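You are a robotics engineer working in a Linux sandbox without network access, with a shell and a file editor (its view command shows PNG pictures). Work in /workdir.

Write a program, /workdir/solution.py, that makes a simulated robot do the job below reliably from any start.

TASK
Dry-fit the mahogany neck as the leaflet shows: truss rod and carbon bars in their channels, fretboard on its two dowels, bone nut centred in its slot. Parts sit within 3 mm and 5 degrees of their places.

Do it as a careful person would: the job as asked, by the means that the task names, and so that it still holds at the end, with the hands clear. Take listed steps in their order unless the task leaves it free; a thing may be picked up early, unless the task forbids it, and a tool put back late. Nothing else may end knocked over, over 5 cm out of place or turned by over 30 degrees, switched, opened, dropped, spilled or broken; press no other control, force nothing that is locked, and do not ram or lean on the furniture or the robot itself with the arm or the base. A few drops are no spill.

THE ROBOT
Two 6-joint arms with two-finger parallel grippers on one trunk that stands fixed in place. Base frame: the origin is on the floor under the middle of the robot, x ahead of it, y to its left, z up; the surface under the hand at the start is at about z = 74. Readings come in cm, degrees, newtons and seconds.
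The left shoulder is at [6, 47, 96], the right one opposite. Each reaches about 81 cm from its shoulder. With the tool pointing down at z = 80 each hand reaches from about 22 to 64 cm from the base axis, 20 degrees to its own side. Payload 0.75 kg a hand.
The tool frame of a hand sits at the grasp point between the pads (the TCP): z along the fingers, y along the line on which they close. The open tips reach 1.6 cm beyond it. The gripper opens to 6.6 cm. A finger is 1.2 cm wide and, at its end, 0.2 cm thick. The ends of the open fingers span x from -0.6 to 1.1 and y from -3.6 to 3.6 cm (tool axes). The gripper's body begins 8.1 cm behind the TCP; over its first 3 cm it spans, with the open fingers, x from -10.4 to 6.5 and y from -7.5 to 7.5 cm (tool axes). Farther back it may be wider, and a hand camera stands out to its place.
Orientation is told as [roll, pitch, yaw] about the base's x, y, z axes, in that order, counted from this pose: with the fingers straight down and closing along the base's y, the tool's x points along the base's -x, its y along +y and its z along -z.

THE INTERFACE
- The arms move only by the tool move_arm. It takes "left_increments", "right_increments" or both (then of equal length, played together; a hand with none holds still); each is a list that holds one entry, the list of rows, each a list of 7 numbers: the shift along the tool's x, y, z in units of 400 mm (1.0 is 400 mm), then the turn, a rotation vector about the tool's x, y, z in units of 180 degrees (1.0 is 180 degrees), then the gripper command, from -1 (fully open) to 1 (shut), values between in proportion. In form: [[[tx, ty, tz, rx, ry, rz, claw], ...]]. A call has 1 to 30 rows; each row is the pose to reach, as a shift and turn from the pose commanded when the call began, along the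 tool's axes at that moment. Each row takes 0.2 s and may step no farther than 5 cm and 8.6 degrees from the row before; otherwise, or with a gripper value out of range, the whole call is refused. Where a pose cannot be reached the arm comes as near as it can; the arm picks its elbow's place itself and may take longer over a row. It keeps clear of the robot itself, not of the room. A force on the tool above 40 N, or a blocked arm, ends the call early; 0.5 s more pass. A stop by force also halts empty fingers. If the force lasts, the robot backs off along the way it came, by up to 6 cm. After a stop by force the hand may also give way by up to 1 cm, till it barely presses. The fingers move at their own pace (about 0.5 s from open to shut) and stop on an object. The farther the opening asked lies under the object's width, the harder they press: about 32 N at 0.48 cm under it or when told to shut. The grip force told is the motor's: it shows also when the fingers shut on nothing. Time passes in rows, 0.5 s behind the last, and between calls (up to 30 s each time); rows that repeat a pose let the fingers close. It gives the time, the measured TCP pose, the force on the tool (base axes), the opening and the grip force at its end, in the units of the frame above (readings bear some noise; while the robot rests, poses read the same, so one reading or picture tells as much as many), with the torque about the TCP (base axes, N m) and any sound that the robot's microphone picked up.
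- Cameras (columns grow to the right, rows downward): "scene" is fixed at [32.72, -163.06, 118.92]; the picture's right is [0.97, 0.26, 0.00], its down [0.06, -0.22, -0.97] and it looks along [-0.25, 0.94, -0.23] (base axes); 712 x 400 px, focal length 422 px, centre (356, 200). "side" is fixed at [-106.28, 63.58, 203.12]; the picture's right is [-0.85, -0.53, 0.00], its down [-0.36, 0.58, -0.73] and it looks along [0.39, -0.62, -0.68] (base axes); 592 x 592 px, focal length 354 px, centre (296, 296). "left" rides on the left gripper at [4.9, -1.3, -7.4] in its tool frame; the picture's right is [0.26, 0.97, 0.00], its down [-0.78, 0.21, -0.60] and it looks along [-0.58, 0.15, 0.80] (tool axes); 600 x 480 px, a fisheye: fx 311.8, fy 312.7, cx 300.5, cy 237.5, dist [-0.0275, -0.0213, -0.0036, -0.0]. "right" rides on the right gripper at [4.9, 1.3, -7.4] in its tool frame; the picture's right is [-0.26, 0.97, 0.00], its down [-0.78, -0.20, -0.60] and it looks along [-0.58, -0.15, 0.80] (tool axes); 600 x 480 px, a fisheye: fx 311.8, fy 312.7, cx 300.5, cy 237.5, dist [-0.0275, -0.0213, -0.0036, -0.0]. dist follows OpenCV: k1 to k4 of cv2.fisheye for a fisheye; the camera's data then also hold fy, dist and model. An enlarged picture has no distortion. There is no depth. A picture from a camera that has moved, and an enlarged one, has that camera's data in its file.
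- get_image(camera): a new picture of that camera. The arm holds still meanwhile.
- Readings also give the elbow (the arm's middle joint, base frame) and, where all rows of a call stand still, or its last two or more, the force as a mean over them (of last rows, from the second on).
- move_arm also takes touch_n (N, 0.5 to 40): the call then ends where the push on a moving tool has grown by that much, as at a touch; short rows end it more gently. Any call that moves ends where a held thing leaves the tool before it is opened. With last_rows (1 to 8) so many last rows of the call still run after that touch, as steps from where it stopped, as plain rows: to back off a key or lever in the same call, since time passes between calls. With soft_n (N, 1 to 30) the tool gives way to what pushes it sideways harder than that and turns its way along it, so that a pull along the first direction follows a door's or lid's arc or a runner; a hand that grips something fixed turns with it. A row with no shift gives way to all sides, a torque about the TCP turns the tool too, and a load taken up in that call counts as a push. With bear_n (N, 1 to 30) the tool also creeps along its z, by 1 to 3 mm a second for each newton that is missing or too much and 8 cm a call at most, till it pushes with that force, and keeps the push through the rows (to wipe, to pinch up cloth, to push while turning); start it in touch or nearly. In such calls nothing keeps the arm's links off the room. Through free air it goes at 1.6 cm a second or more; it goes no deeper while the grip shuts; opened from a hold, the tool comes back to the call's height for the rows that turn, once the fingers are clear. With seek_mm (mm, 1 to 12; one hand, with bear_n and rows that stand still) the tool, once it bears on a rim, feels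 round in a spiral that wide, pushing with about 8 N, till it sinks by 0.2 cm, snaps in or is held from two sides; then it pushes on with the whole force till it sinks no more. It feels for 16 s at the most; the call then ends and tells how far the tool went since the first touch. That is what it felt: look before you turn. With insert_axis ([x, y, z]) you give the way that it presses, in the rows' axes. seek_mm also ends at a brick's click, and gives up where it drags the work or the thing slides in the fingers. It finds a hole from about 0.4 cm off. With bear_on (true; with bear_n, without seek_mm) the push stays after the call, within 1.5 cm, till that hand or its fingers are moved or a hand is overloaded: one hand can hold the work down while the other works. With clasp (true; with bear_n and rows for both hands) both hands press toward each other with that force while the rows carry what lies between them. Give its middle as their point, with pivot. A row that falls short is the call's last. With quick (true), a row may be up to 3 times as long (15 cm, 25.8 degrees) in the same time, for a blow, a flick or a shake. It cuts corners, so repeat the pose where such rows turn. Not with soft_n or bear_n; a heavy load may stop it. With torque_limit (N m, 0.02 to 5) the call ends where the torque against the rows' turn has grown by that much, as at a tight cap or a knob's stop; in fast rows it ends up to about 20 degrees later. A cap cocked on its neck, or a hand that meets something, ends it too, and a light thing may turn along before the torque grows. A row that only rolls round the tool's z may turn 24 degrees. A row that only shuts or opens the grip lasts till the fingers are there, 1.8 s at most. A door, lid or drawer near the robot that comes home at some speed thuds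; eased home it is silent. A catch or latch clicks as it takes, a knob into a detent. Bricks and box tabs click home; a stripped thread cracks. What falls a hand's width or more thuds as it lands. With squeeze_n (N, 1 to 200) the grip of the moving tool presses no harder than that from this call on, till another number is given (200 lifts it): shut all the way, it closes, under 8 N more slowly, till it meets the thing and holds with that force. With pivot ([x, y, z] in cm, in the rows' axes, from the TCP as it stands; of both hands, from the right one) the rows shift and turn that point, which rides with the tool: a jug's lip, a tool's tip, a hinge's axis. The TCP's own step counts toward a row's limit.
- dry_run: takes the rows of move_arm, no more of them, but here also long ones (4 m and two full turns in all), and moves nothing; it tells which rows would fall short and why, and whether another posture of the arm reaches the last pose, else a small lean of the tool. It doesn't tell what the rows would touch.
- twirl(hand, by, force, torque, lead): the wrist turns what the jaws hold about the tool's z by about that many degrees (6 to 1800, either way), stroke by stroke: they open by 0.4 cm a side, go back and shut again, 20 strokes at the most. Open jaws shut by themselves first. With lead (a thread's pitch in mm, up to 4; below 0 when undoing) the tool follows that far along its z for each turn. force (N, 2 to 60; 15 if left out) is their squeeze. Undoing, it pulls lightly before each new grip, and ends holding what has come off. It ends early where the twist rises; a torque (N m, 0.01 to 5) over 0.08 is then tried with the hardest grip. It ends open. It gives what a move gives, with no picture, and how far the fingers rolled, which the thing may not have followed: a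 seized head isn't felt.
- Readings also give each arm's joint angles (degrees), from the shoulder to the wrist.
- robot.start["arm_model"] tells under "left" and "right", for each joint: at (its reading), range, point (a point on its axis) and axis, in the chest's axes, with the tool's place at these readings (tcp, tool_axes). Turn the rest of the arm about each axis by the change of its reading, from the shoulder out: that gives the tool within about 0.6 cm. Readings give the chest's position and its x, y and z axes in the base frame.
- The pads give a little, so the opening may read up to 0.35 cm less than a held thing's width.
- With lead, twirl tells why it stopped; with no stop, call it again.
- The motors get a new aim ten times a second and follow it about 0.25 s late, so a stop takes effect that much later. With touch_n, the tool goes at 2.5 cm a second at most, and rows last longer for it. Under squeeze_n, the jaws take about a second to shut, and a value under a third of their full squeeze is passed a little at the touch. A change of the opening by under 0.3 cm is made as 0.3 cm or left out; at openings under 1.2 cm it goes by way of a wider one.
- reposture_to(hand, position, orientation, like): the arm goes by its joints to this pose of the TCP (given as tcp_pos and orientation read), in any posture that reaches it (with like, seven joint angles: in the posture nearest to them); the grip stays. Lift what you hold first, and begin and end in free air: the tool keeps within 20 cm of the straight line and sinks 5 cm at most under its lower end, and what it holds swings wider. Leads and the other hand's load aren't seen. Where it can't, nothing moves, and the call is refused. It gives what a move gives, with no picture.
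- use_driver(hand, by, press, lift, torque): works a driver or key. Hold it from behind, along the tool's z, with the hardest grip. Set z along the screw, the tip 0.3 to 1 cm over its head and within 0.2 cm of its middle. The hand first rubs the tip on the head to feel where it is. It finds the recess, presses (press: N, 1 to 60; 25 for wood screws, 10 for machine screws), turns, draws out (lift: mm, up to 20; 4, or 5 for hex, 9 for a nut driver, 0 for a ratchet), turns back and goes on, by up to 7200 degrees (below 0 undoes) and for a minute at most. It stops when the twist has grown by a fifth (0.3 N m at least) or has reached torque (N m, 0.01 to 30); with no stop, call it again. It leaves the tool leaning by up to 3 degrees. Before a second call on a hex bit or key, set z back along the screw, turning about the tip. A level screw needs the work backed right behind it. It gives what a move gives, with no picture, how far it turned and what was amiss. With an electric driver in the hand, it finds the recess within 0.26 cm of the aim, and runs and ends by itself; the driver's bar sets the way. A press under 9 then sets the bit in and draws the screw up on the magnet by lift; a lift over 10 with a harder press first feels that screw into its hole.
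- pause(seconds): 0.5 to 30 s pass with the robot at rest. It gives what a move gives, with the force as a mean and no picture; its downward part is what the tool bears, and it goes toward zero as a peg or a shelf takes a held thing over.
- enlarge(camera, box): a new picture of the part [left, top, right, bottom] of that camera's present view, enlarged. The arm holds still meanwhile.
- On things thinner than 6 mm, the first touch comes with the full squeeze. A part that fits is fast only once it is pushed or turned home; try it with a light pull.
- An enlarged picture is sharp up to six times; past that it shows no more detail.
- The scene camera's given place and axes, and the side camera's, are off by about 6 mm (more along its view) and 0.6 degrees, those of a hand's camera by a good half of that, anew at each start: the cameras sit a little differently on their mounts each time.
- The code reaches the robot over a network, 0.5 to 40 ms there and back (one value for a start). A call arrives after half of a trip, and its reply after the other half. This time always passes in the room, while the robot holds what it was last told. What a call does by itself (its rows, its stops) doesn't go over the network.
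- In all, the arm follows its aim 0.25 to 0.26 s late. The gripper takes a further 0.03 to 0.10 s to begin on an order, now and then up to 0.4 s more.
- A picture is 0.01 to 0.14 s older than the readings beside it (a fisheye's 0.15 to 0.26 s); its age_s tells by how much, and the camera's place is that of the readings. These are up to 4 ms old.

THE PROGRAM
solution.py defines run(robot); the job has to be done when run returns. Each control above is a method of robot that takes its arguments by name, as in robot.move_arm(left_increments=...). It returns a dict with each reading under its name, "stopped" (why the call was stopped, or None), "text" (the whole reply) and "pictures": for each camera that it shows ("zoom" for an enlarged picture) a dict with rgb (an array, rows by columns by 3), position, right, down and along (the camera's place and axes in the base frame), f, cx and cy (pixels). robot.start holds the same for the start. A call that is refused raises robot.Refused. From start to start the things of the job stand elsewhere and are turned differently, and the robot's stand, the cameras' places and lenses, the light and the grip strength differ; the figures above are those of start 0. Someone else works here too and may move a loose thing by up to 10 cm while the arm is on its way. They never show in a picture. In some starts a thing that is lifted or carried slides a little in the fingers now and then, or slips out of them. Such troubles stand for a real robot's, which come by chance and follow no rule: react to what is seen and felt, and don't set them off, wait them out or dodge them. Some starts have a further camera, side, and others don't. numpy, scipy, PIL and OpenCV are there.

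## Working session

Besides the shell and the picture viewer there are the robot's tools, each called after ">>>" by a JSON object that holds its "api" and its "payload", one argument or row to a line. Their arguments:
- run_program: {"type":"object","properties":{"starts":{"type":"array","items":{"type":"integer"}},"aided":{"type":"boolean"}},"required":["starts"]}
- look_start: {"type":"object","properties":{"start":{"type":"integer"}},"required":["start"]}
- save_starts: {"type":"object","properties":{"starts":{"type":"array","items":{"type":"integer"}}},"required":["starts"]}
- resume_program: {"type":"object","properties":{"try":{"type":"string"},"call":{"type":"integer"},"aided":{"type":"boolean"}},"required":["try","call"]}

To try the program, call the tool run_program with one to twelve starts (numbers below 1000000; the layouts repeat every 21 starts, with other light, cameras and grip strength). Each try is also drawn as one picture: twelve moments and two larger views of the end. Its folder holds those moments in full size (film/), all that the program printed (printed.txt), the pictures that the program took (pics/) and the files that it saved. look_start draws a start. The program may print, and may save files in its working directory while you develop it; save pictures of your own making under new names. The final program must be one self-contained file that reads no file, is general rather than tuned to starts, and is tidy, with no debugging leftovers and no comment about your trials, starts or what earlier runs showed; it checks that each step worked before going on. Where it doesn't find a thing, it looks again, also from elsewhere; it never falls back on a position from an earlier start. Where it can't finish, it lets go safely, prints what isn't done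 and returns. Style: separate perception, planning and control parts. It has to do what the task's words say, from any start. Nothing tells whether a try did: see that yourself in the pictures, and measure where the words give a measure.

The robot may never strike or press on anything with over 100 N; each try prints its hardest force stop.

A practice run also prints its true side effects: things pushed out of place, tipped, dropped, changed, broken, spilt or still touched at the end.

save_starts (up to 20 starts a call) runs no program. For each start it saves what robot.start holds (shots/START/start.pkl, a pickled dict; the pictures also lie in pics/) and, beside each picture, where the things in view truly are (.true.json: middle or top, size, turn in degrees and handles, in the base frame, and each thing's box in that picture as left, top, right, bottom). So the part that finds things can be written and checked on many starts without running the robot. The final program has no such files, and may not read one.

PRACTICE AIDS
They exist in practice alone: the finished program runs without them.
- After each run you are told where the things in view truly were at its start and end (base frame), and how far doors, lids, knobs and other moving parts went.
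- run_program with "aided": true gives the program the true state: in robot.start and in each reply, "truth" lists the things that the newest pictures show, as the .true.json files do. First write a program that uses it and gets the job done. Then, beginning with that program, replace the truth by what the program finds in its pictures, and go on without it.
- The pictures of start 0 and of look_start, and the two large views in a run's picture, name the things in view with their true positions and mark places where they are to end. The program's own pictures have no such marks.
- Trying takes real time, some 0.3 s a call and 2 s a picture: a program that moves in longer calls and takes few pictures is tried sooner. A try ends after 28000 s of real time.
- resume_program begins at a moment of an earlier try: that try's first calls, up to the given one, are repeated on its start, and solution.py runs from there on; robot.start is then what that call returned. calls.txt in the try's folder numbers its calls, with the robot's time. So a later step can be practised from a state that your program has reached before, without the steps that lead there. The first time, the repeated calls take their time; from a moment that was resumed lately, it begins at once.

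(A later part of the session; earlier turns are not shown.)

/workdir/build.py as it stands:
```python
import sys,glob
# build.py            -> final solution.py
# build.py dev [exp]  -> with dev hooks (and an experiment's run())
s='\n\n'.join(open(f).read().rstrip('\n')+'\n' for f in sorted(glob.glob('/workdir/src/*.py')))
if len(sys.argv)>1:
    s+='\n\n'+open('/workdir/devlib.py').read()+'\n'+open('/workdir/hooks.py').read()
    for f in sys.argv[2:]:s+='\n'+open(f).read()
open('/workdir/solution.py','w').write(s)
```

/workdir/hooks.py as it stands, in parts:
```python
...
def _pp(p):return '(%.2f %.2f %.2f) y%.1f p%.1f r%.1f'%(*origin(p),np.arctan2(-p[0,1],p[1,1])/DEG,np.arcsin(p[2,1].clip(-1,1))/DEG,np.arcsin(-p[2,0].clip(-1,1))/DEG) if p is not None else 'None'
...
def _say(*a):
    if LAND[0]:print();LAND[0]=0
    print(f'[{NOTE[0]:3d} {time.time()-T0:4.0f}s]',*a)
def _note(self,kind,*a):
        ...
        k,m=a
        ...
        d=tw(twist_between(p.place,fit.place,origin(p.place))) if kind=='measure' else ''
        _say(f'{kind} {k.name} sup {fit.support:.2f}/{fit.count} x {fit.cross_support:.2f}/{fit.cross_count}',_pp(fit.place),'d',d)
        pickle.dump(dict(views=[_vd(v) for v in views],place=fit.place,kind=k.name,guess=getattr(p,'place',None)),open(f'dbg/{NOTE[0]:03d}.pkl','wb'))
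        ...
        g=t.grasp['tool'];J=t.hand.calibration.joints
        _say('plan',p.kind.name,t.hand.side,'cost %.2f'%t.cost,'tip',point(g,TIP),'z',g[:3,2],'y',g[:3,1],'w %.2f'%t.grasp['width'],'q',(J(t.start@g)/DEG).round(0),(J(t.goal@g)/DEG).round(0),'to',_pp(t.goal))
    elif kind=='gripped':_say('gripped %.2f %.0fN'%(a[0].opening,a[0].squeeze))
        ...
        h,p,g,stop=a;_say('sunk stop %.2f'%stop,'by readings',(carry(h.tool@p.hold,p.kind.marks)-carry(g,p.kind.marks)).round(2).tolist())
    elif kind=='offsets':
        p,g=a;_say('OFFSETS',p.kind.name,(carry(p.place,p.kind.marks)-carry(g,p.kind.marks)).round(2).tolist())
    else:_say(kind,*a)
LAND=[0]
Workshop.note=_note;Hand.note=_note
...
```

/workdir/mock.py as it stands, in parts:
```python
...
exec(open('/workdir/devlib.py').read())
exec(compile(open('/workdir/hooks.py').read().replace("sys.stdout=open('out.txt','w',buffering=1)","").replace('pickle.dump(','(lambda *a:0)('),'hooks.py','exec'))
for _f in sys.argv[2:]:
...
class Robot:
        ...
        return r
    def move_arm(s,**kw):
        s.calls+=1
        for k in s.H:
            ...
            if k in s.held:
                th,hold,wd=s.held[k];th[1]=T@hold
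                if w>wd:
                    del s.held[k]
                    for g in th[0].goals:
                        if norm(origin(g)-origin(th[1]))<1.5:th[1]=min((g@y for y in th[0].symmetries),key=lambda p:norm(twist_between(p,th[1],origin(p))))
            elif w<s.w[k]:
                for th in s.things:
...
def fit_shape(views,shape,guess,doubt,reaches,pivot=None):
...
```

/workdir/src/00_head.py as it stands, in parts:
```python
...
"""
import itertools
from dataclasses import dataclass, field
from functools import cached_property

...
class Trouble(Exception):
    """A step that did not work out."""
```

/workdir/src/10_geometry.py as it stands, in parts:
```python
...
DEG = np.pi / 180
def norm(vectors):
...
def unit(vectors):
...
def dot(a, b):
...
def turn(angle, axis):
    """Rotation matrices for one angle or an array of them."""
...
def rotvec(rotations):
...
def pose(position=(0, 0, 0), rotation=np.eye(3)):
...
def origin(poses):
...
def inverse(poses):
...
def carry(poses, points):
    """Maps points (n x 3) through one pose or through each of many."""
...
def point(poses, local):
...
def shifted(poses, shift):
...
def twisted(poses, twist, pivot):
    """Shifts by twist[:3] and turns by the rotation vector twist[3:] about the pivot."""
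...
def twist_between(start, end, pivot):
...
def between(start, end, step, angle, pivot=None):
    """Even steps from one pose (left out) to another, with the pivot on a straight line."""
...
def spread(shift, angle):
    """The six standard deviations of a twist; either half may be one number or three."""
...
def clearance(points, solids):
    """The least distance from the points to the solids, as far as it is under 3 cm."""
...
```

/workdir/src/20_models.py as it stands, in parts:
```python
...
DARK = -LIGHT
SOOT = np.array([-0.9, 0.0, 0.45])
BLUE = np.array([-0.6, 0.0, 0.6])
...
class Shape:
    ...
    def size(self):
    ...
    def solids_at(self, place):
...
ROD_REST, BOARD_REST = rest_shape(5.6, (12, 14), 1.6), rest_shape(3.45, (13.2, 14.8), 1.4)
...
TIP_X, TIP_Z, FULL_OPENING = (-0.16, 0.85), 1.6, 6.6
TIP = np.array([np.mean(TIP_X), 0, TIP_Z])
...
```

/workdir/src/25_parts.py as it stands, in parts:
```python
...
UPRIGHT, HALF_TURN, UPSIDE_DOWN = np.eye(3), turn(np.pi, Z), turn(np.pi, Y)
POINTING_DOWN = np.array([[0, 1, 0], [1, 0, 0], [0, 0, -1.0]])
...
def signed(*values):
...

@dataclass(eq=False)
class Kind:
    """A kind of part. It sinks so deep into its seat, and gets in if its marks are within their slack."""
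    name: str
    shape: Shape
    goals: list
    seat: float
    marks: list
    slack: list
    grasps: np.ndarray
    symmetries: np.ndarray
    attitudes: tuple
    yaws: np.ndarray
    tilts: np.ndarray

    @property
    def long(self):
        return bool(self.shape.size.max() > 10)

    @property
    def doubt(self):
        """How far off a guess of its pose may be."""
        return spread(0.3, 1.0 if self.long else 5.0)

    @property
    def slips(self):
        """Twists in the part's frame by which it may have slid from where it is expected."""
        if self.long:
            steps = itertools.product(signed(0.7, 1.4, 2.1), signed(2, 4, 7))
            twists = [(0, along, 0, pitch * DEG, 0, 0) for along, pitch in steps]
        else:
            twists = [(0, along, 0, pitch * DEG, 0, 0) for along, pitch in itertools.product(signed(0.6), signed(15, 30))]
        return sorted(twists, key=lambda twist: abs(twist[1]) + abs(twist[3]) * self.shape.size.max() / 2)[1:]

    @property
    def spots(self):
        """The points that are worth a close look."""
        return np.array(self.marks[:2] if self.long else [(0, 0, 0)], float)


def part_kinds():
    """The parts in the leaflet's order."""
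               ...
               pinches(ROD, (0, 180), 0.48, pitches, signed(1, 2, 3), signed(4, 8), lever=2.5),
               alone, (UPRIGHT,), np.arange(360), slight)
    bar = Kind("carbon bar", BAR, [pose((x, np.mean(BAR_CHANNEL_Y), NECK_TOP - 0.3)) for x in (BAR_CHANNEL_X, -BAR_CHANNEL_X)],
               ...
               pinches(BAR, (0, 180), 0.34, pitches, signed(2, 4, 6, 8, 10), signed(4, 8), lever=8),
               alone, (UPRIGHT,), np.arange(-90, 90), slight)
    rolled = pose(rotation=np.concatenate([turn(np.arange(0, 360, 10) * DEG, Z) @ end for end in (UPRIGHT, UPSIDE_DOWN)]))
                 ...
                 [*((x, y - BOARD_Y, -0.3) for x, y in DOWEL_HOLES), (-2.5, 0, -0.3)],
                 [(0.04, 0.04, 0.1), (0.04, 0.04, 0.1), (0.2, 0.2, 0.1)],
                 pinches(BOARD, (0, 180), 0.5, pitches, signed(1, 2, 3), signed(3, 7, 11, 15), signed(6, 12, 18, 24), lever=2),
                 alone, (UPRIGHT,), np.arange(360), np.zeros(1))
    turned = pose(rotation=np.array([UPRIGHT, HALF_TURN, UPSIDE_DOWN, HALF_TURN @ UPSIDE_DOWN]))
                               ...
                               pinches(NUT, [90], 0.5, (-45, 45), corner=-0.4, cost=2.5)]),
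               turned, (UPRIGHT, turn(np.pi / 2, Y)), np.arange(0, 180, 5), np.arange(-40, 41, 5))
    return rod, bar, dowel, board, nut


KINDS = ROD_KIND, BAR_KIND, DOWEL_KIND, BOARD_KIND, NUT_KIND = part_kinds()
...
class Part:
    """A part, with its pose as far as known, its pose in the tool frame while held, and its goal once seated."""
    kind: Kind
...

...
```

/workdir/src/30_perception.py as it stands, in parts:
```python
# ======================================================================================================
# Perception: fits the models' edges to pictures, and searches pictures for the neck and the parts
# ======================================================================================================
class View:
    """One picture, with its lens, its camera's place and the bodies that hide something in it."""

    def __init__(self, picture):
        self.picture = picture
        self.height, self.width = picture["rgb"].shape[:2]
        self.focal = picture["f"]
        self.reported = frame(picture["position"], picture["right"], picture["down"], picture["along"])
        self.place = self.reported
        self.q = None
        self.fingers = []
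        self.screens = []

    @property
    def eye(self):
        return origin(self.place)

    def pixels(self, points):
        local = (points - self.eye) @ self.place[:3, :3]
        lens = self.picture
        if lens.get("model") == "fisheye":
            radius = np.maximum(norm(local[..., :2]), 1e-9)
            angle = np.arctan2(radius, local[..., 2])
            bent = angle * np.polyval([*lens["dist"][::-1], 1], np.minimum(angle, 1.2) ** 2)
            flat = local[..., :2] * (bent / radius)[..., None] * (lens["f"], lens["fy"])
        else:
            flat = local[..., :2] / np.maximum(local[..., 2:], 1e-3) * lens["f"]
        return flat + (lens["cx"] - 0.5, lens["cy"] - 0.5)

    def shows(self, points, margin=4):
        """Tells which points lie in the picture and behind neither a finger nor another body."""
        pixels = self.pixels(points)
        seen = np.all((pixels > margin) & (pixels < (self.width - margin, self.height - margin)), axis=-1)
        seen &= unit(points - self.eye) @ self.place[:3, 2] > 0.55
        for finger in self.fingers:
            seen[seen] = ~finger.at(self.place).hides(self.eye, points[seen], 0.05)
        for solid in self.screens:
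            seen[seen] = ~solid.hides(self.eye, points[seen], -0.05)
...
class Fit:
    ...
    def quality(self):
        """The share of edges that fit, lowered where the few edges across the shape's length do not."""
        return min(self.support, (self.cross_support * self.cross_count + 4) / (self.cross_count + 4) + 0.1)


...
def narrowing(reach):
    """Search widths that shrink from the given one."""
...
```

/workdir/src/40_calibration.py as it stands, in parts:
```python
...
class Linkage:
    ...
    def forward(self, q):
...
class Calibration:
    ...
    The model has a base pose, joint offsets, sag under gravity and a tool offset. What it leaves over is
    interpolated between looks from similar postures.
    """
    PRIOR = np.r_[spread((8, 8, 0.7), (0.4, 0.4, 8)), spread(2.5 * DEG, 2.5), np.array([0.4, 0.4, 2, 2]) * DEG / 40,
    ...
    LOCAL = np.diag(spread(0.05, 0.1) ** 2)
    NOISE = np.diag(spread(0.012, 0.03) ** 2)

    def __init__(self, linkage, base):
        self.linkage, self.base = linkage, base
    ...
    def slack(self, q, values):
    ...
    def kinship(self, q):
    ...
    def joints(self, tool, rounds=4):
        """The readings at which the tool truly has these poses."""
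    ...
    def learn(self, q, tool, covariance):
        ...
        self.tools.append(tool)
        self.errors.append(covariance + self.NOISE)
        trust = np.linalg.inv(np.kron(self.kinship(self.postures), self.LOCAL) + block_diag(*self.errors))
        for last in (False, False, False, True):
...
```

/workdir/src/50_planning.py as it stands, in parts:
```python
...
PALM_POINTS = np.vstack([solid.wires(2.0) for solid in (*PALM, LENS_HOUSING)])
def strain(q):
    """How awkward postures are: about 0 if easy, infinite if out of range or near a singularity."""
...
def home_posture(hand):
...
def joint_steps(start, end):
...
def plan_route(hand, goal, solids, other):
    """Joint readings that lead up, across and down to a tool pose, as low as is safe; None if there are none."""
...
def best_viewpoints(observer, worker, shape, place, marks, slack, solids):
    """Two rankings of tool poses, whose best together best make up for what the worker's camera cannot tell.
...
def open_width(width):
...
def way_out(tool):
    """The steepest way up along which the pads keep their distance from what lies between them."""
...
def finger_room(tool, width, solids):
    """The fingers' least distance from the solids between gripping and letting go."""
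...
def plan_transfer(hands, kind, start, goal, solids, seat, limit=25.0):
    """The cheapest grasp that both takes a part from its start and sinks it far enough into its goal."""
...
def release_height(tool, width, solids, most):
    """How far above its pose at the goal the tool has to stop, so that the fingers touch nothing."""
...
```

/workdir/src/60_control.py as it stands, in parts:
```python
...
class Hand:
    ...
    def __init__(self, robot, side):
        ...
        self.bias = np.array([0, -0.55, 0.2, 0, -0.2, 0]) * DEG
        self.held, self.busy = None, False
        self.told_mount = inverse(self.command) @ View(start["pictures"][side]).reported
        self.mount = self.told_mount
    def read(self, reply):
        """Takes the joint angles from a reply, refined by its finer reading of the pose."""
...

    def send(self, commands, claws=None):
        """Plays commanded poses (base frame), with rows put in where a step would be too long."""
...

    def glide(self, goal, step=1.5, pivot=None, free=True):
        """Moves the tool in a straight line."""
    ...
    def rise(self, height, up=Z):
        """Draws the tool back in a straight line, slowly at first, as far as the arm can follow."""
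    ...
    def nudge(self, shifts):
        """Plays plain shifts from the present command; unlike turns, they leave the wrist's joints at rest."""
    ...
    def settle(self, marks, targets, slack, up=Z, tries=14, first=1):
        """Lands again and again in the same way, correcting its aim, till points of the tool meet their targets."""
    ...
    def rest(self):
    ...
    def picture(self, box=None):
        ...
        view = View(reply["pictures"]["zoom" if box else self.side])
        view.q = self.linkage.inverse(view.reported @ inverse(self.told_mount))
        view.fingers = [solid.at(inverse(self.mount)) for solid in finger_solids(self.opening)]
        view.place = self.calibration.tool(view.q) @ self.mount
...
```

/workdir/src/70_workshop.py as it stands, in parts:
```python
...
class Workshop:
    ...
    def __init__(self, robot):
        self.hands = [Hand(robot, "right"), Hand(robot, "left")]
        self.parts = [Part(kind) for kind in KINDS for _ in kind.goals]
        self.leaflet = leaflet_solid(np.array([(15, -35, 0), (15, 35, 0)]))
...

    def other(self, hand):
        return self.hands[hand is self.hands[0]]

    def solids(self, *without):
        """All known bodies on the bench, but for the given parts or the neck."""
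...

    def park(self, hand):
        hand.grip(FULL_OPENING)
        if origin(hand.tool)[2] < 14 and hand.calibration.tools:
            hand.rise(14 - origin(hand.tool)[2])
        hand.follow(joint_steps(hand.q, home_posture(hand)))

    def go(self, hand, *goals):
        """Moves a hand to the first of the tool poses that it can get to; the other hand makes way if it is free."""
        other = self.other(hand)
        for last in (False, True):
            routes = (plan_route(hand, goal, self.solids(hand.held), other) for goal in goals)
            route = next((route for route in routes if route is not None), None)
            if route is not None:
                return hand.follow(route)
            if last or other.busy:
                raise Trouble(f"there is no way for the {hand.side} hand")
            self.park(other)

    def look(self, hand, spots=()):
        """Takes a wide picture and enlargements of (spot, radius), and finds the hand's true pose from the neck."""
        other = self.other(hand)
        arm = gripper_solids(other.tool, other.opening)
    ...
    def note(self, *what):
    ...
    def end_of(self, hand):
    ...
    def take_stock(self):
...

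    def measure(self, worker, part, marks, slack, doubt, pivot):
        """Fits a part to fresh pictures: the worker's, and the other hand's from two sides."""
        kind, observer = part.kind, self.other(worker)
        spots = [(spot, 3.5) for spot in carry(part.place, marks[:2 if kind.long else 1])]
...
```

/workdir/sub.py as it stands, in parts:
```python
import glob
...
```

```bash
cd /workdir; cat > /tmp/p1.py <<'EOF'
exec(open('/workdir/sub.py').read())
sub('00','import itertools\n','import itertools\nfrom contextlib import suppress\n')
# models
sub('20','SOOT = np.array([-0.9, 0.0, 0.45])','SOOT = np.array([-1.0, 0.0, 0.8])')
# perception: merit
sub('30','''        return min(self.support, (self.cross_support * self.cross_count + 4) / (self.cross_count + 4) + 0.1)
''','''        return min(self.support, (self.cross_support * self.cross_count + 4) / (self.cross_count + 4) + 0.25)

    @property
    def merit(self):
        """Ranks fits to the same pictures: edges that fit count for it, the others against it."""
        return (self.support - 0.3) * self.count + 4 * (self.cross_support - 0.15) * self.cross_count
''')
# calibration ageing
sub('40','''        self.errors.append(covariance + self.NOISE)
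''','''        self.errors = [error + self.AGEING for error in self.errors] + [covariance + self.NOISE]
''')
sub('40','''    NOISE = np.diag(spread(0.012, 0.03) ** 2)
''','''    NOISE = np.diag(spread(0.012, 0.03) ** 2)
    AGEING = np.diag(spread(0.012, 0.02) ** 2)
''')
sub('40','''    interpolated between looks from similar postures.
''','''    interpolated between looks from similar postures. Old looks count less, since the neck may get nudged.
''')
# parts
cut('25','@dataclass(eq=False)\nclass Kind','def part_kinds','''@dataclass(eq=False)
class Kind:
    """A kind of part.

    It sinks by `seat` into its goal, and gets in if its marks are within their slack. It is offered leaning by
    `lean` degrees and short of its stop by `backoff`, and rubbed to and fro `across` its seat.
    """
    name: str
    shape: Shape
    goals: list
    seat: float
    marks: list
    slack: list
    grasps: np.ndarray
    symmetries: np.ndarray
    attitudes: tuple
    yaws: np.ndarray
    tilts: np.ndarray
    lean: float = 0.0
    backoff: float = 0.0
    across: tuple = (1, 0, 0)

    @property
    def long(self):
        return bool(self.shape.size.max() > 10)

    @property
    def doubt(self):
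        """How far off a guess of its pose may be."""
        return spread(0.3, 1.0 if self.long else 5.0)

    @property
    def slips(self):
        """Twists in the tool frame by which it may have slid between the pads, the smallest first."""
        steps = (signed(0.7, 1.4), signed(1.5, 3, 5, 8)) if self.long else (signed(0.5), signed(12, 25, 40))
        twists = [np.array([along, 0, 0, 0, pitch * DEG, 0]) for along, pitch in itertools.product(*steps)]
        return sorted(twists, key=lambda twist: abs(twist[0]) + abs(twist[4]) * self.shape.size.max() / 2)[1:]


''')
sub('25','alone, (UPRIGHT,), np.arange(360), slight)','alone, (UPRIGHT,), np.arange(360), slight, lean=2.5, backoff=0.3)')
sub('25','alone, (UPRIGHT,), np.arange(-90, 90), slight)','alone, (UPRIGHT,), np.arange(-90, 90), slight, lean=2.5, backoff=0.3)')
sub('25','alone, (UPRIGHT,), np.arange(360), np.zeros(1))','alone, (UPRIGHT,), np.arange(360), np.zeros(1), lean=1.3)')
sub('25','np.arange(0, 180, 5), np.arange(-40, 41, 5))','np.arange(0, 180, 5), np.arange(-40, 41, 5), across=(0, -1, 0))')
sub('25','[(0.04, 0.04, 0.1), (0.04, 0.04, 0.1), (0.2, 0.2, 0.1)]','[(0.03, 0.03, 0.08), (0.08, 0.08, 0.25), (0.2, 0.2, 0.15)]')
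# control
sub('60','''        self.held, self.busy = None, False
''','''        self.held, self.busy, self.partner, self.adrift = None, False, None, False
''')
cut('60','    def send(','    def glide(','''    def send(self, commands, claws=None, **options):
        """Plays commanded poses (base frame), with rows put in where a step would be too long."""
        rows, last = [], self.command
        for command, claw in zip(commands, [self.claw] * len(commands) if claws is None else claws):
            rows += [(step, claw) for step in between(last, command, 4.5, 8 * DEG)]
            last = command
        for first in range(0, len(rows), 30):
            poses, grips = zip(*rows[first:first + 30])
            steps = inverse(self.command) @ np.array(poses)
            table = np.column_stack([origin(steps) / 40, rotvec(steps[:, :3, :3]) / np.pi, grips])
            reply = self.robot.move_arm(**{f"{self.side}_increments": [table.tolist()]}, **options)
            self.command, self.claw = poses[-1], grips[-1]
            self.read(reply)
            self.partner.read(reply)
            halt = reply["stopped"] or next((key for key in reply if "out of reach" in key), None)
            if halt or options:
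                self.note("halt", self, reply)
                self.command, self.adrift = self.linkage.forward(self.q + self.bias), True
            if halt and not options:
                raise Trouble(f"the {self.side} arm stopped: {halt}")

    def follow(self, path, free=True):
        """Moves through joint readings, leading each joint by its sag and its friction."""
        commands, last, heading = [], self.q, np.zeros(6)
        for q in path:
            heading = np.clip(heading + (q - last) / (0.15 * DEG), -1, 1)
            commands.append(q + self.bias + heading * self.PLAY)
            last = q
        self.send(self.linkage.forward(np.array(commands)))
        if free and self.adrift:
            self.command, self.adrift = self.linkage.forward(commands[-1] + self.q - path[-1]), False
        elif free:
            self.bias += np.clip(path[-1] - self.q, -DEG, DEG) * 0.7

''')
sub('60','''        view.q = self.linkage.inverse(view.reported @ inverse(self.told_mount))
''','''        view.q = self.q = self.linkage.inverse(view.reported @ inverse(self.told_mount))
''')
# workshop
sub('70','''        self.parts = [Part''','''        self.hands[0].partner, self.hands[1].partner = self.hands[::-1]
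        self.parts = [Part''')
cut('70','    def other(','    def solids(','')
s=open(F('70')).read().replace('self.other(hand)','hand.partner').replace('self.other(worker)','worker.partner');open(F('70'),'w').write(s)
cut('70','    def park(','    def look(','''    def park(self, hand):
        """Takes an empty hand up and back to its own side."""
        home, route = home_posture(hand), None
        if hand.calibration.tools and norm(hand.q - home) > 5 * DEG:
            hand.rise(max(0.1, 9 - origin(hand.tool)[2]))
            route = plan_route(hand, hand.calibration.tool(home), self.solids(), hand.partner)
        hand.follow(joint_steps(hand.q, home) if route is None else route)
        hand.grip(FULL_OPENING)

    def go(self, hand, *goals):
        """Moves a hand to the first of the tool poses that it can get to; if need be, free hands make way first."""
        for idle in (None, *(free for free in (hand.partner, hand) if not free.busy)):
            if idle:
                self.park(idle)
            routes = (plan_route(hand, goal, self.solids(hand.held), hand.partner) for goal in goals)
            route = next((route for route in routes if route is not None), None)
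            if route is not None:
                return hand.follow(route)
        raise Trouble(f"there is no way for the {hand.side} hand")

''')
cut('70','    def measure(',None,'''    def measure(self, worker, part, marks, slack, doubt, pivot, others=()):
        """Fits a part to fresh pictures, the other hand's from two sides and the worker's own.

        It is sought where it is thought to be, at the other poses, and if held, where it may have slid to.
        """
        kind, observer, views = part.kind, worker.partner, []
        spots = [(spot, 3.5) for spot in carry(part.place, marks[:2 if kind.long else 1])]
        observer.grip(FULL_OPENING)
        for tools in best_viewpoints(observer, worker, kind.shape, part.place, marks, slack, self.solids(part)):
            with suppress(Trouble):
                self.go(observer, *tools)
                observer.rest()
                views += self.look(observer, spots)
                self.note("drift", worker)
        views += self.look(worker, spots + [(point(worker.tool, TIP), 3.5)] * kind.long)
        self.note("drift", worker)
        for view in views:
            view.screens = view.screens + self.solids(part)
        guess = worker.tool @ part.hold if worker.held is part else part.place
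        fit = max((fit_shape(views, kind.shape, place, doubt, narrowing(0.5), pivot) for place in (guess, *others)),
                  key=lambda fit: fit.merit)
        for twist in kind.slips if worker.held is part and fit.quality < 0.7 else ():
            slid = worker.tool @ twisted(part.hold, twist, TIP)
            fit = max(fit, fit_shape(views, kind.shape, slid, doubt, narrowing(0.5), pivot), key=lambda fit: fit.merit)
            if fit.quality > 0.85:
                break
        self.note("measure", worker, views, fit, part)
        if fit.quality < 0.5 or fit.count < 30:
            raise Trouble(f"the {kind.name} is not where it should be")
        part.place = fit.place
        if worker.held is part:
            part.hold = inverse(worker.tool) @ part.place
''')
# planning
add('50','''

def plan_press(hands, spot, solids):
    """The hand and tool pose that best put the shut fingertips on a spot."""
    leans = [turn(heading * DEG, Z) @ POINTING_DOWN @ turn(pitch * DEG, Y)
             for heading in range(0, 360, 30) for pitch in signed(15, 30, 45)]
    corners = TIP - np.outer(np.sign(np.round(np.array(leans)[:, 2, 0], 3)), X) * np.ptp(TIP_X) / 2
    tools = pose(spot - dot(np.array(leans), corners[:, None]), np.array(leans))
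    costs = np.array([strain(hand.calibration.joints(tools, rounds=1)) for hand in hands]) + 8 * (1 + tools[:, 2, 2])
    costs[:, [clearance(carry(tool, PALM_POINTS), solids) < 1 for tool in tools]] = np.inf
    if costs.min() == np.inf:
        raise Trouble("no hand can press there")
    hand, tool = np.unravel_index(costs.argmin(), costs.shape)
    return hands[hand], tools[tool]


def resting_places(part, rod_rest, solids):
    """Free places near the robot where a part can be put down, the likeliest first."""
    shape = part.shape
    if part.kind.long:
        heading = np.sign(rod_rest[1, 1])
        rotation = turn((1 - heading) * np.pi / 2, Z)
        height = ROD_REST.size[2] + shape.size[2] / 2
        places = [rod_rest @ pose((x, y, height), rotation) for y in signed(4) for x in signed(2.5)]
    else:
        spots = sorted(itertools.product(range(-20, -7, 3), range(-28, 29, 4)), key=lambda spot: abs(spot[1] - 12))
        places = [pose((*spot, shape.size[2] / 2), turn(yaw * DEG, Z)) for spot in spots for yaw in (90, 45, 135)]
    least = 0.1 if part.kind.long else 2.5
    return (place for place in places if clearance(carry(shifted(place, 0.15 * Z), shape.wires), solids) > least)


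def feeling(across, attempt):
    """Where to offer a part beside its seat, and the shifts that then take it in: straight down, or with a rub."""
    if attempt % 3 == 0:
        return 0 * Z, np.outer(np.arange(1, 8) * 0.1, -Z)
    across, shares = np.array(across, float), np.arange(1, 13) / 12
    down = np.outer(np.arange(1, 5) * 0.1, -Z)
    over = down[-1] + np.outer(shares, 0.8 * across - 0.3 * Z)
    return -0.15 * across, np.vstack([down, over, over[-1] - np.outer(shares[2::3], 0.55 * across + 0.1 * Z)])


def zigzag(across, slide, depth):
    """Shifts that slide a part along and then rock it down."""
    shares = np.arange(1, 17) / 16
    rocking = np.outer(0.3 * np.sin(4 * np.pi * shares), across) - np.outer(shares, depth * Z)
    return np.vstack([np.outer(shares[3::4], slide), slide + rocking])
''')
open(F('80'),'w').write('''# ======================================================================================================
# The job: takes each part to its seat, and checks every step
# ======================================================================================================
class Fitter(Workshop):
    """Fits the parts in the leaflet's order."""
    TOLERANCE = 0.2
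    PATIENCE = 12

    def pick(self, part, transfer):
        """Takes a part and lifts it clear."""
        hand, grasp, kind = transfer.hand, transfer.grasp, part.kind
        part.place, part.width = transfer.start, grasp["width"]
        up = way_out(part.place @ grasp["tool"])
        self.go(hand, shifted(part.place @ grasp["tool"], 3.5 * up))
        hand.busy = True
        hand.grip(open_width(part.width))
        marks = point(grasp["tool"], TIP) + np.outer((0, 0.2, -0.2), kind.shape.axis * kind.shape.size)
        self.measure(hand, part, marks, [(0.06, 0.06, 0.04), (0.1, 0.2, 0.1), (0.1, 0.2, 0.1)], kind.doubt, origin(part.place))
        tool = part.place @ grasp["tool"]
        if finger_room(tool, part.width, self.solids(part)) < -0.1:
            raise Trouble(f"there is no room to grip the {kind.name}")
        tips = np.array([(x, side * hand.opening / 2, TIP_Z) for x in TIP_X for side in (-1, 1)])
        above = 0.9 + part.width * abs(tool[2, 1])
        hand.glide(shifted(tool, above * up))
        hand.settle(tips, carry(tool, tips) + above * up, np.full(tips.shape, 0.1), up)
        hand.nudge(np.outer(np.linspace(0, -above, 5)[1:], up))
        hand.settle(tips, carry(tool, tips), np.tile((0.08, 0.08, 0.04), (4, 1)), up, first=0)
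        slip = twist_between(inverse(grasp["tool"]), inverse(hand.tool) @ part.place, TIP) * (1, 0, 1, 0, 1, 0)
        hand.grip(0)
        hand.held, part.hold, part.home = part, twisted(inverse(grasp["tool"]), slip, TIP), part.place
        self.note("gripped", hand, part)
        self.check_grip(hand)
        hand.rise(2.5, up)
        self.check_grip(hand)

    def check_grip(self, hand):
        part = hand.held
        if hand.opening < max(0.6 * part.width - 0.1, part.width - 1):
            hand.held = None
            raise Trouble(f"the {part.kind.name} is not in the fingers")

    def measure_held(self, hand, marks):
        part, turned = hand.held, np.kron(np.eye(2), hand.tool[:3, :3])
        self.check_grip(hand)
        part.place = hand.tool @ part.hold
        doubt = turned @ np.diag(spread((0.3, 0.08, 0.3), (2, 4, 2)) ** 2) @ turned.T
        self.measure(hand, part, marks, part.kind.slack, doubt, point(hand.tool, TIP))

    def release(self, hand):
        part, hand.held = hand.held, None
        part.place = hand.tool @ part.hold
        hand.grip(open_width(part.width))
        hand.rise(3.5, way_out(hand.tool))

    def marks(self, hand, kind, goal):
        """A kind's marks; of a long one, the first is at the end that the other hand sees best."""
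        marks = np.array(kind.marks, float)
        if kind.long and point(goal, marks[0])[1] * self.end_of(hand) > point(goal, marks[1])[1] * self.end_of(hand):
            marks[:2] = marks[1::-1]
        return marks

    def offsets(self, part, goal, marks):
        offsets = carry(part.place, marks) - carry(goal, marks)
        self.note("offsets", part, offsets)
        return offsets

    def hover(self, hand, place, marks, height, scale):
        """Settles the held part so far above a place."""
        part = hand.held
        hand.settle(carry(part.hold, marks), carry(place, marks) + height * Z, scale * np.array(part.kind.slack))

    def line_up(self, hand, place, marks):
        """Brings the held part close above a place, till the pictures agree that it is there."""
        part = hand.held
        for _ in range(3):
            hand.glide(shifted(place, 0.7 * Z) @ inverse(part.hold))
            self.hover(hand, place, marks, 0.35, 3)
            expected = part.hold
            self.measure_held(hand, marks)
            if norm(carry(part.hold, marks) - carry(expected, marks)).max() < (0.45 if part.kind.long else 0.25):
                return

    def set_down(self, hand, place):
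        """Lays the held part on a free place."""
        part = hand.held
        marks = self.marks(hand, part.kind, place)
        self.go(hand, shifted(place, 2 * Z) @ inverse(part.hold))
        with suppress(Trouble):
            self.measure_held(hand, marks)
        self.check_grip(hand)
        hand.glide(shifted(place, 0.9 * Z) @ inverse(part.hold))
        self.hover(hand, place, marks, 0.5, 3)
        hand.nudge(np.outer(np.arange(1, 8) * 0.1, -Z))
        self.release(hand)

    def sink(self, hand, goal, slide):
        """Rocks a part that has found its seat down as far as the fingers let it go."""
        part = hand.held
        grip = point(inverse(part.hold), TIP)
        drop = max(0, point(part.place, grip)[2] - point(goal, grip)[2])
        drop -= min(drop, release_height(shifted(hand.tool, -drop * Z), part.width, self.solids(part), drop))
        hand.nudge(zigzag(part.kind.across, slide, drop + 0.25))

    def seat(self, hand, goal):
        """Offers the held part to its seat, one end first if it is long, till it is so far in that it can be let go."""
        part = hand.held
        kind, marks = part.kind, self.marks(hand, part.kind, goal)
        lead = point(goal, marks[0])
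        along = unit(lead - point(goal, marks[1]))
        onward = Y if kind is ROD_KIND else along
        entry = twisted(goal, np.r_[kind.seat * Z - kind.backoff * onward, np.cross(Z, along) * kind.lean * DEG], lead)
        self.go(hand, shifted(entry, 1.5 * Z) @ inverse(part.hold))
        self.measure_held(hand, marks)
        for attempt in range(7):
            self.line_up(hand, entry, marks)
            aside, shifts = feeling(kind.across, attempt)
            self.hover(hand, shifted(entry, aside), marks, 0.15, 1)
            self.offsets(Part(kind, hand.tool @ part.hold), entry, marks)
            hand.nudge(shifts)
            self.measure_held(hand, marks)
            offsets = self.offsets(part, goal, marks)
            for _ in range(2 if offsets[0, 2] < kind.seat - 0.15 and abs(offsets[0] @ kind.across) < 0.25 else 0):
                self.sink(hand, goal, onward * (0.3 - offsets[0] @ onward) * (kind.backoff > 0))
                self.measure_held(hand, marks)
                offsets = self.offsets(part, goal, marks)
                if self.is_in(kind, offsets):
                    return self.release(hand)
            hand.rise(kind.seat + 0.8)
        raise Trouble(f"the {kind.name} does not go in")

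    @staticmethod
    def is_in(kind, offsets):
        """Tells whether a held part will drop into place when it is let go."""
        highest = kind.seat + 0.4 if kind.backoff else max(0.2, kind.seat / 2)
        return offsets[0, 2] < max(0.2, kind.seat / 2) and offsets[1, 2] < highest and abs(offsets[:2, :2]).max() < 0.25

    def press(self, part, mark, force):
        """Pushes a part down with shut fingers, above one of its marks."""
        spot = point(part.place, (*(0.9 * mark[:2]), part.shape.size[2] / 2))
        hand, tool = plan_press(self.hands, spot, self.solids(part))
        self.go(hand, shifted(tool, 3 * Z))
        hand.grip(0)
        self.look(hand)
        tips = np.array([(x, 0, TIP_Z) for x in TIP_X])
        hand.glide(shifted(tool, Z))
        hand.settle(tips, carry(tool, tips) + 0.4 * Z, np.full(tips.shape, 0.07))
        hand.nudge(np.outer(np.arange(0.2, 0.7 + force / 4, 0.2), -Z))
        hand.rise(3.5)
        hand.grip(2)
        return hand

    def confirm(self, hand, part, goal):
        """Looks whether a part that was let go sits at its goal, and presses it home if it stands proud."""
        kind = part.kind
        for force in (4, 8, 16, None):
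            marks, last, part.place = self.marks(hand, kind, goal), part.place, goal
            hand.busy = True
            self.measure(hand, part, marks, kind.slack, kind.doubt, origin(goal), [last])
            hand.busy = False
            offsets = self.offsets(part, goal, marks)
            if abs(offsets).max() < self.TOLERANCE:
                part.goal = goal
                return
            if force is None or abs(offsets[:, :2]).max() > 0.3:
                break
            hand = self.press(part, marks[offsets[:2, 2].argmax()], force)
        raise Trouble(f"the {kind.name} is not seated")

    def free_goals(self, kind):
        taken = [origin(part.goal) for part in self.parts if part.kind is kind and part.goal is not None]
        return [goal for goal in kind.goals if all(norm(origin(goal) - spot) > 0.5 for spot in taken)]

    def plan(self, part, start, goal, seat=None, limit=25.0):
        seat = part.kind.seat if seat is None else seat
        return plan_transfer(self.hands, part.kind, start, goal, self.solids(part), seat, limit)

    def relay(self, part, goals, limit):
        """Moves a part to a place from which a goal costs less than the limit; tells whether there was one."""
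        for place in itertools.islice(resting_places(part, self.stands.get(ROD_REST), self.solids(part)), 40):
            if any(self.plan(part, place, goal, limit=limit).hand for goal in goals):
                transfer = self.plan(part, part.place, place, seat=0)
                if transfer.hand:
                    self.note("plan", part, transfer)
                    self.pick(part, transfer)
                    self.set_down(transfer.hand, transfer.goal)
                    part.place, transfer.hand.busy = place, False
                    return True
        return False

    def advance(self, kind):
        """Seats one part of a kind, or makes that easier: by clearing it of small parts, or by a relay."""
        loose = [part for part in self.parts if part.goal is None and part.place is not None]
        goals = self.free_goals(kind)
        options = [(self.plan(part, part.place, goal), part) for part in loose if part.kind is kind for goal in goals]
        if not options:
            raise Trouble(f"the {kind.name} was not found")
        transfer, part = min(options, key=lambda option: option[0].cost)
        for small in (small for small in loose if kind.long and not small.kind.long):
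            if clearance(carry(small.place, small.shape.wires), part.shape.solids_at(part.place)) < 0.3:
                if self.relay(small, small.kind.goals, 25):
                    return
        if transfer.cost > 4 and self.relay(part, goals, min(25, transfer.cost - 1.5)):
            return
        self.note("plan", part, transfer)
        if not transfer.hand:
            raise Trouble(f"the {kind.name} is out of reach")
        self.pick(part, transfer)
        self.seat(transfer.hand, transfer.goal)
        self.confirm(transfer.hand, part, transfer.goal)

    def let_go(self):
        """Puts what a hand holds back where it was taken from, and takes both hands away."""
        for hand in self.hands:
            with suppress(Trouble):
                if hand.held:
                    hand.rise(1.5)
                    self.set_down(hand, hand.held.home)
            with suppress(Trouble):
                if hand.held:
                    self.release(hand)
            hand.busy = False
        for hand in self.hands:
            with suppress(Trouble):
                self.park(hand)

    def work(self):
        """Does the job, and takes stock anew after each setback; returns the kinds that are left undone."""
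        for _ in range(self.PATIENCE):
            try:
                self.take_stock()
                for kind in KINDS:
                    while self.free_goals(kind):
                        self.advance(kind)
                break
            except Trouble as trouble:
                print(f"Setback: {trouble}.")
            finally:
                self.let_go()
        return [kind for kind in KINDS if self.free_goals(kind)]


def run(robot):
    undone = Fitter(robot).work()
    print("Not fitted: " + ", ".join(kind.name for kind in undone) + "." if undone else "All parts are seated.")
''')
cut('25','    """A part, with its pose','    @property\n    def shape','''    """One part, with its pose as far as known, and its goal once it is seated.

    While it is held: its pose in the tool frame, its width between the pads, and where it was taken from.
    """
    kind: Kind
    place: np.ndarray = None
    goal: np.ndarray = None
    hold: np.ndarray = None
    width: float = None
    home: np.ndarray = None

''')
sub('hooks.py',"""    elif kind=='offsets':
        p,g=a;_say('OFFSETS',p.kind.name,(carry(p.place,p.kind.marks)-carry(g,p.kind.marks)).round(2).tolist())""","""    elif kind=='offsets':
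        p,o=a;_say('OFFSETS' if p.hold is not None else 'hover',o.round(2).tolist())
    elif kind=='halt':_say('HALT',a[0].side,a[1].get('text','')[:400].replace('\\n',' | '))""")
sub('hooks.py',"""    if LAND[0]:print();LAND[0]=0
    NOTE[0]+=1""","""    if kind=='drift':DR.append(a[0].q.copy());return
    if LAND[0]:print();LAND[0]=0
    NOTE[0]+=1""")
sub('hooks.py',"""_pp(fit.place),'d',d)""","""_pp(fit.place),'d',d,'drift',[round(float(norm(origin(hand.linkage.forward(q))-origin(hand.linkage.forward(hand.q)))),2) for q in DR[:-1]],'w %.2f'%hand.opening);DR.clear()""")
sub('hooks.py',"LAND=[0]","LAND=[0];DR=[]")
sub('hooks.py',"""'to',_pp(t.goal))""","""'to',_pp(t.goal).split(' p')[0])""")
sub('mock.py',"    def move_arm(s,**kw):\n","    def move_arm(s,**kw):\n")
EOF
python3 /tmp/p1.py && python3 mock.py 0 quiet 2>&1 | cut -c1-220
```

```text
[  1    0s] plan truss rod right cost 0.32 tip [ 0.    0.   -0.02] z [ 0.  0. -1.] y [1. 0. 0.] w 0.60 q [ 26.  29. 108.   0.  43. 115.] [ 24.  45.  75.   0.  60. 114.] to (0.00 -10.50 2.65) y-0.0
Setback: the truss rod does not go in.
[  2    8s] plan truss rod right cost 0.32 tip [ 0.    0.   -0.02] z [ 0.  0. -1.] y [1. 0. 0.] w 0.60 q [ 26.  29. 108.  -0.  43. 115.] [ 24.  45.  75.   0.  60. 114.] to (0.00 -10.50 2.65) y-0.0
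Setback: the truss rod does not go in.
[  3   17s] plan truss rod right cost 0.33 tip [ 0.    0.   -0.02] z [ 0.  0. -1.] y [1. 0. 0.] w 0.60 q [ 26.  29. 108.  -0.  42. 115.] [ 24.  45.  75.   0.  60. 114.] to (0.00 -10.50 2.65) y-0.0
Setback: the truss rod does not go in.
[  4   30s] plan truss rod right cost 0.34 tip [ 0.    0.   -0.02] z [ 0.  0. -1.] y [1. 0. 0.] w 0.60 q [ 26.  30. 108.  -0.  42. 115.] [ 24.  45.  75.   0.  60. 114.] to (0.00 -10.50 2.65) y-0.0
Setback: the truss rod does not go in.
[  5   49s] plan truss rod right cost 0.35 tip [ 0.    0.   -0.02] z [ 0.  0. -1.] y [1. 0. 0.] w 0.60 q [ 26.  30. 108.  -0.  42. 115.] [ 24.  45.  75.   0.  60. 114.] to (0.00 -10.50 2.65) y-0.0
Setback: the truss rod does not go in.
[  6   76s] plan truss rod right cost 0.36 tip [ 0.    0.   -0.02] z [ 0.  0. -1.] y [1. 0. 0.] w 0.60 q [ 26.  30. 108.  -0.  42. 115.] [ 24.  45.  75.   0.  60. 114.] to (0.00 -10.50 2.65) y-0.0
Setback: the truss rod does not go in.
[  7  119s] plan truss rod right cost 0.39 tip [ 0.    0.   -0.02] z [ 0.  0. -1.] y [1. 0. 0.] w 0.60 q [ 26.  30. 108.  -0.  41. 115.] [ 24.  45.  75.   0.  60. 114.] to (0.00 -10.50 2.65) y-0.0
Setback: the truss rod does not go in.
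[  8  174s] plan truss rod right cost 0.42 tip [ 0.    0.   -0.02] z [ 0.  0. -1.] y [1. 0. 0.] w 0.60 q [ 26.  31. 108.  -0.  41. 115.] [ 24.  45.  75.   0.  60. 114.] to (0.00 -10.50 2.65) y-0.0
Setback: the truss rod does not go in.
[  9  256s] plan truss rod right cost 0.47 tip [ 0.    0.   -0.02] z [ 0.  0. -1.] y [1. 0. 0.] w 0.60 q [ 26.  31. 108.  -0.  41. 115.] [ 24.  45.  75.   0.  60. 114.] to (0.00 -10.50 2.65) y-0.0
Setback: the truss rod does not go in.
[ 10  362s] plan truss rod right cost 0.58 tip [ 0.    0.   -0.02] z [ 0.  0. -1.] y [1. 0. 0.] w 0.60 q [ 26.  31. 108.  -0.  41. 115.] [ 24.  45.  75.   0.  60. 114.] to (0.00 -10.50 2.65) y-0.0
Setback: the truss rod does not go in.
[ 11  505s] plan truss rod NONE
Setback: the truss rod is out of reach.
[ 12  507s] plan truss rod NONE
Setback: the truss rod is out of reach.
Not fitted: truss rod, carbon bar, dowel, fretboard, nut.
[ 12  507s] END
MOCK 0 calls 1948 pics 2480 t 3500 seated [0, 0, 0, 0, 0, 0, 0]
```

```bash
cd /workdir; cat > /tmp/p2.py <<'EOF'
exec(open('/workdir/sub.py').read())
sub('40','''        trust = np.linalg.inv(''','''        if len(self.tools) > 50:
            spare = np.triu(self.kinship(self.postures), 1).sum(axis=1).argmax()
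            self.postures = np.delete(self.postures, spare, axis=0)
            del self.tools[spare], self.errors[spare]
        trust = np.linalg.inv(''')
sub('mock.py',"""th,hold,wd=s.held[k];th[1]=T@hold
""","""th,hold,wd=s.held[k];th[1]=T@hold
                for g in th[0].goals:
                    g=min((g@y for y in th[0].symmetries),key=lambda p:norm(twist_between(p,th[1],origin(p))*[1,1,1,3,3,3]))
                    o=carry(th[1],th[0].marks)-carry(g,th[0].marks)
                    if abs(o[:,:2]).max()<1 and o[:,2].min()<th[0].seat-.1:th[1]=shifted(g,Z*max(0,o[:,2].min()))
""")
EOF
python3 /tmp/p2.py; for s in 0 13; do timeout 250 python3 mock.py $s quiet 2>&1 | cut -c1-220 | head -20 > /tmp/m$s.txt & done; wait; cat /tmp/m0.txt /tmp/m13.txt
```

```text
[  1    0s] plan truss rod right cost 0.32 tip [ 0.    0.   -0.02] z [ 0.  0. -1.] y [1. 0. 0.] w 0.60 q [ 26.  29. 108.   0.  43. 115.] [ 24.  45.  75.   0.  60. 114.] to (0.00 -10.50 2.65) y-0.0
[  2    2s] plan carbon bar right cost 0.51 tip [ 0.    0.   -0.04] z [ 0.  0. -1.] y [-1.  0.  0.] w 0.50 q [ 34.  21. 125.   0.  35. -57.] [ 27.  45.  75.   0.  61. -63.] to (-1.15 -8.56 2.80) y-0.0
[  3    4s] plan carbon bar right cost 0.54 tip [ 0.    0.   -0.04] z [ 0.  0. -1.] y [1. 0. 0.] w 0.50 q [ 29.  25. 117.   0.  38. 118.] [ 25.  48.  68.   0.  64. 115.] to (1.15 -8.56 2.80) y-0.0
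[  4    6s] plan dowel right cost 0.23 tip [0.  0.  0.3] z [ 0.  0. -1.] y [1. 0. 0.] w 0.61 q [ 59.  51.  65.   0.  64. 125.] [  2.  39.  85.   0.  56. 102.] to (1.25 -29.21 2.80) y-10.0
[  5    7s] plan dowel right cost 0.89 tip [ 0.   -0.22  0.43] z [ 0.   -0.5  -0.87] y [1. 0. 0.] w 0.61 q [ 53.  47.  80.  39.  43. -84.] [43. 55. 58. -3. 36.  5.] to (1.25 13.15 2.80) y130.0
[  6   10s] plan fretboard right cost 1.33 tip [ 0.04  0.47 -0.16] z [ 0.08  0.34 -0.94] y [ 0.99 -0.1   0.05] w 5.22 q [ 16.  63.  44.  20.  64. 103.] [19. 40. 87. 25. 45. 98.] to (0.00 -8.54 3.40) y-0.0
[  7   12s] plan nut left cost 1.97 tip [-0.02  0.44  0.43] z [ 0.06  0.5  -0.86] y [1.   0.   0.07] w 0.50 q [-25.  42.  92. -43.  45. -84.] [-52.  64.  41.  25.  55. 116.] to (0.00 15.28 3.40) y-90.0
All parts are seated.
[  7   14s] END
MOCK 0 calls 326 pics 293 t 807 seated [1, 1, 1, 1, 1, 1, 1]
[  1    0s] plan truss rod right cost 0.30 tip [ 0.    0.   -0.02] z [ 0.  0. -1.] y [-1.  0.  0.] w 0.60 q [ 51.  34.  98.   0.  48. -39.] [ 40.  40.  85.   0.  56. -50.] to (0.00 -10.50 2.65) y-0.0
[  2    3s] plan carbon bar right cost 0.47 tip [ 0.    0.   -0.04] z [ 0.  0. -1.] y [-1.  0.  0.] w 0.50 q [ 61.  28. 110.   0.  42. -29.] [ 43.  40.  83.   0.  56. -47.] to (-1.15 -8.56 2.80) y-0.0
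[  3    5s] plan carbon bar right cost 0.50 tip [ 0.    0.   -0.04] z [ 0.  0. -1.] y [-1.  0.  0.] w 0.50 q [ 56.  31. 105.   0.  44. -34.] [ 41.  43.  77.   0.  59. -49.] to (1.15 -8.56 2.80) y-0.0
[  4    8s] plan dowel right cost 0.19 tip [0.  0.  0.3] z [ 0.  0. -1.] y [1. 0. 0.] w 0.61 q [  54.   45.   79.    0.   57. -129.] [ 18.  28. 107.   0.  45.  -2.] to (1.25 -29.21 2.80) y110.0
[  5   10s] plan dowel left cost 0.22 tip [0.  0.  0.3] z [ 0.  0. -1.] y [1. 0. 0.] w 0.61 q [ -52.   38.   92.    0.   50. -100.] [-46.  51.  62.   0.  67. 124.] to (1.25 13.15 2.80) y-80.0
[  6   11s] plan fretboard right cost 0.69 tip [ 0.    0.47 -0.03] z [ 0.    0.34 -0.94] y [1. 0. 0.] w 5.05 q [ 31.  59.  52.  20.  60. 112.] [ 35.  36.  95.  25.  41. 107.] to (0.00 -8.54 3.40) y-0.0
[  7   14s] plan nut left cost 1.85 tip [0.   0.36 0.45] z [ 0.   -0.5  -0.87] y [1. 0. 0.] w 0.50 q [-47.  63.  47. -13.  41.  25.] [-55.  37.  94.  41.  38. -86.] to (0.00 15.28 3.40) y90.0
All parts are seated.
[  7   16s] END
MOCK 13 calls 316 pics 294 t 757 seated [1, 1, 1, 1, 1, 1, 1]
```

```bash
cd /workdir; python3 build.py dev
```

```text
(no output)
```

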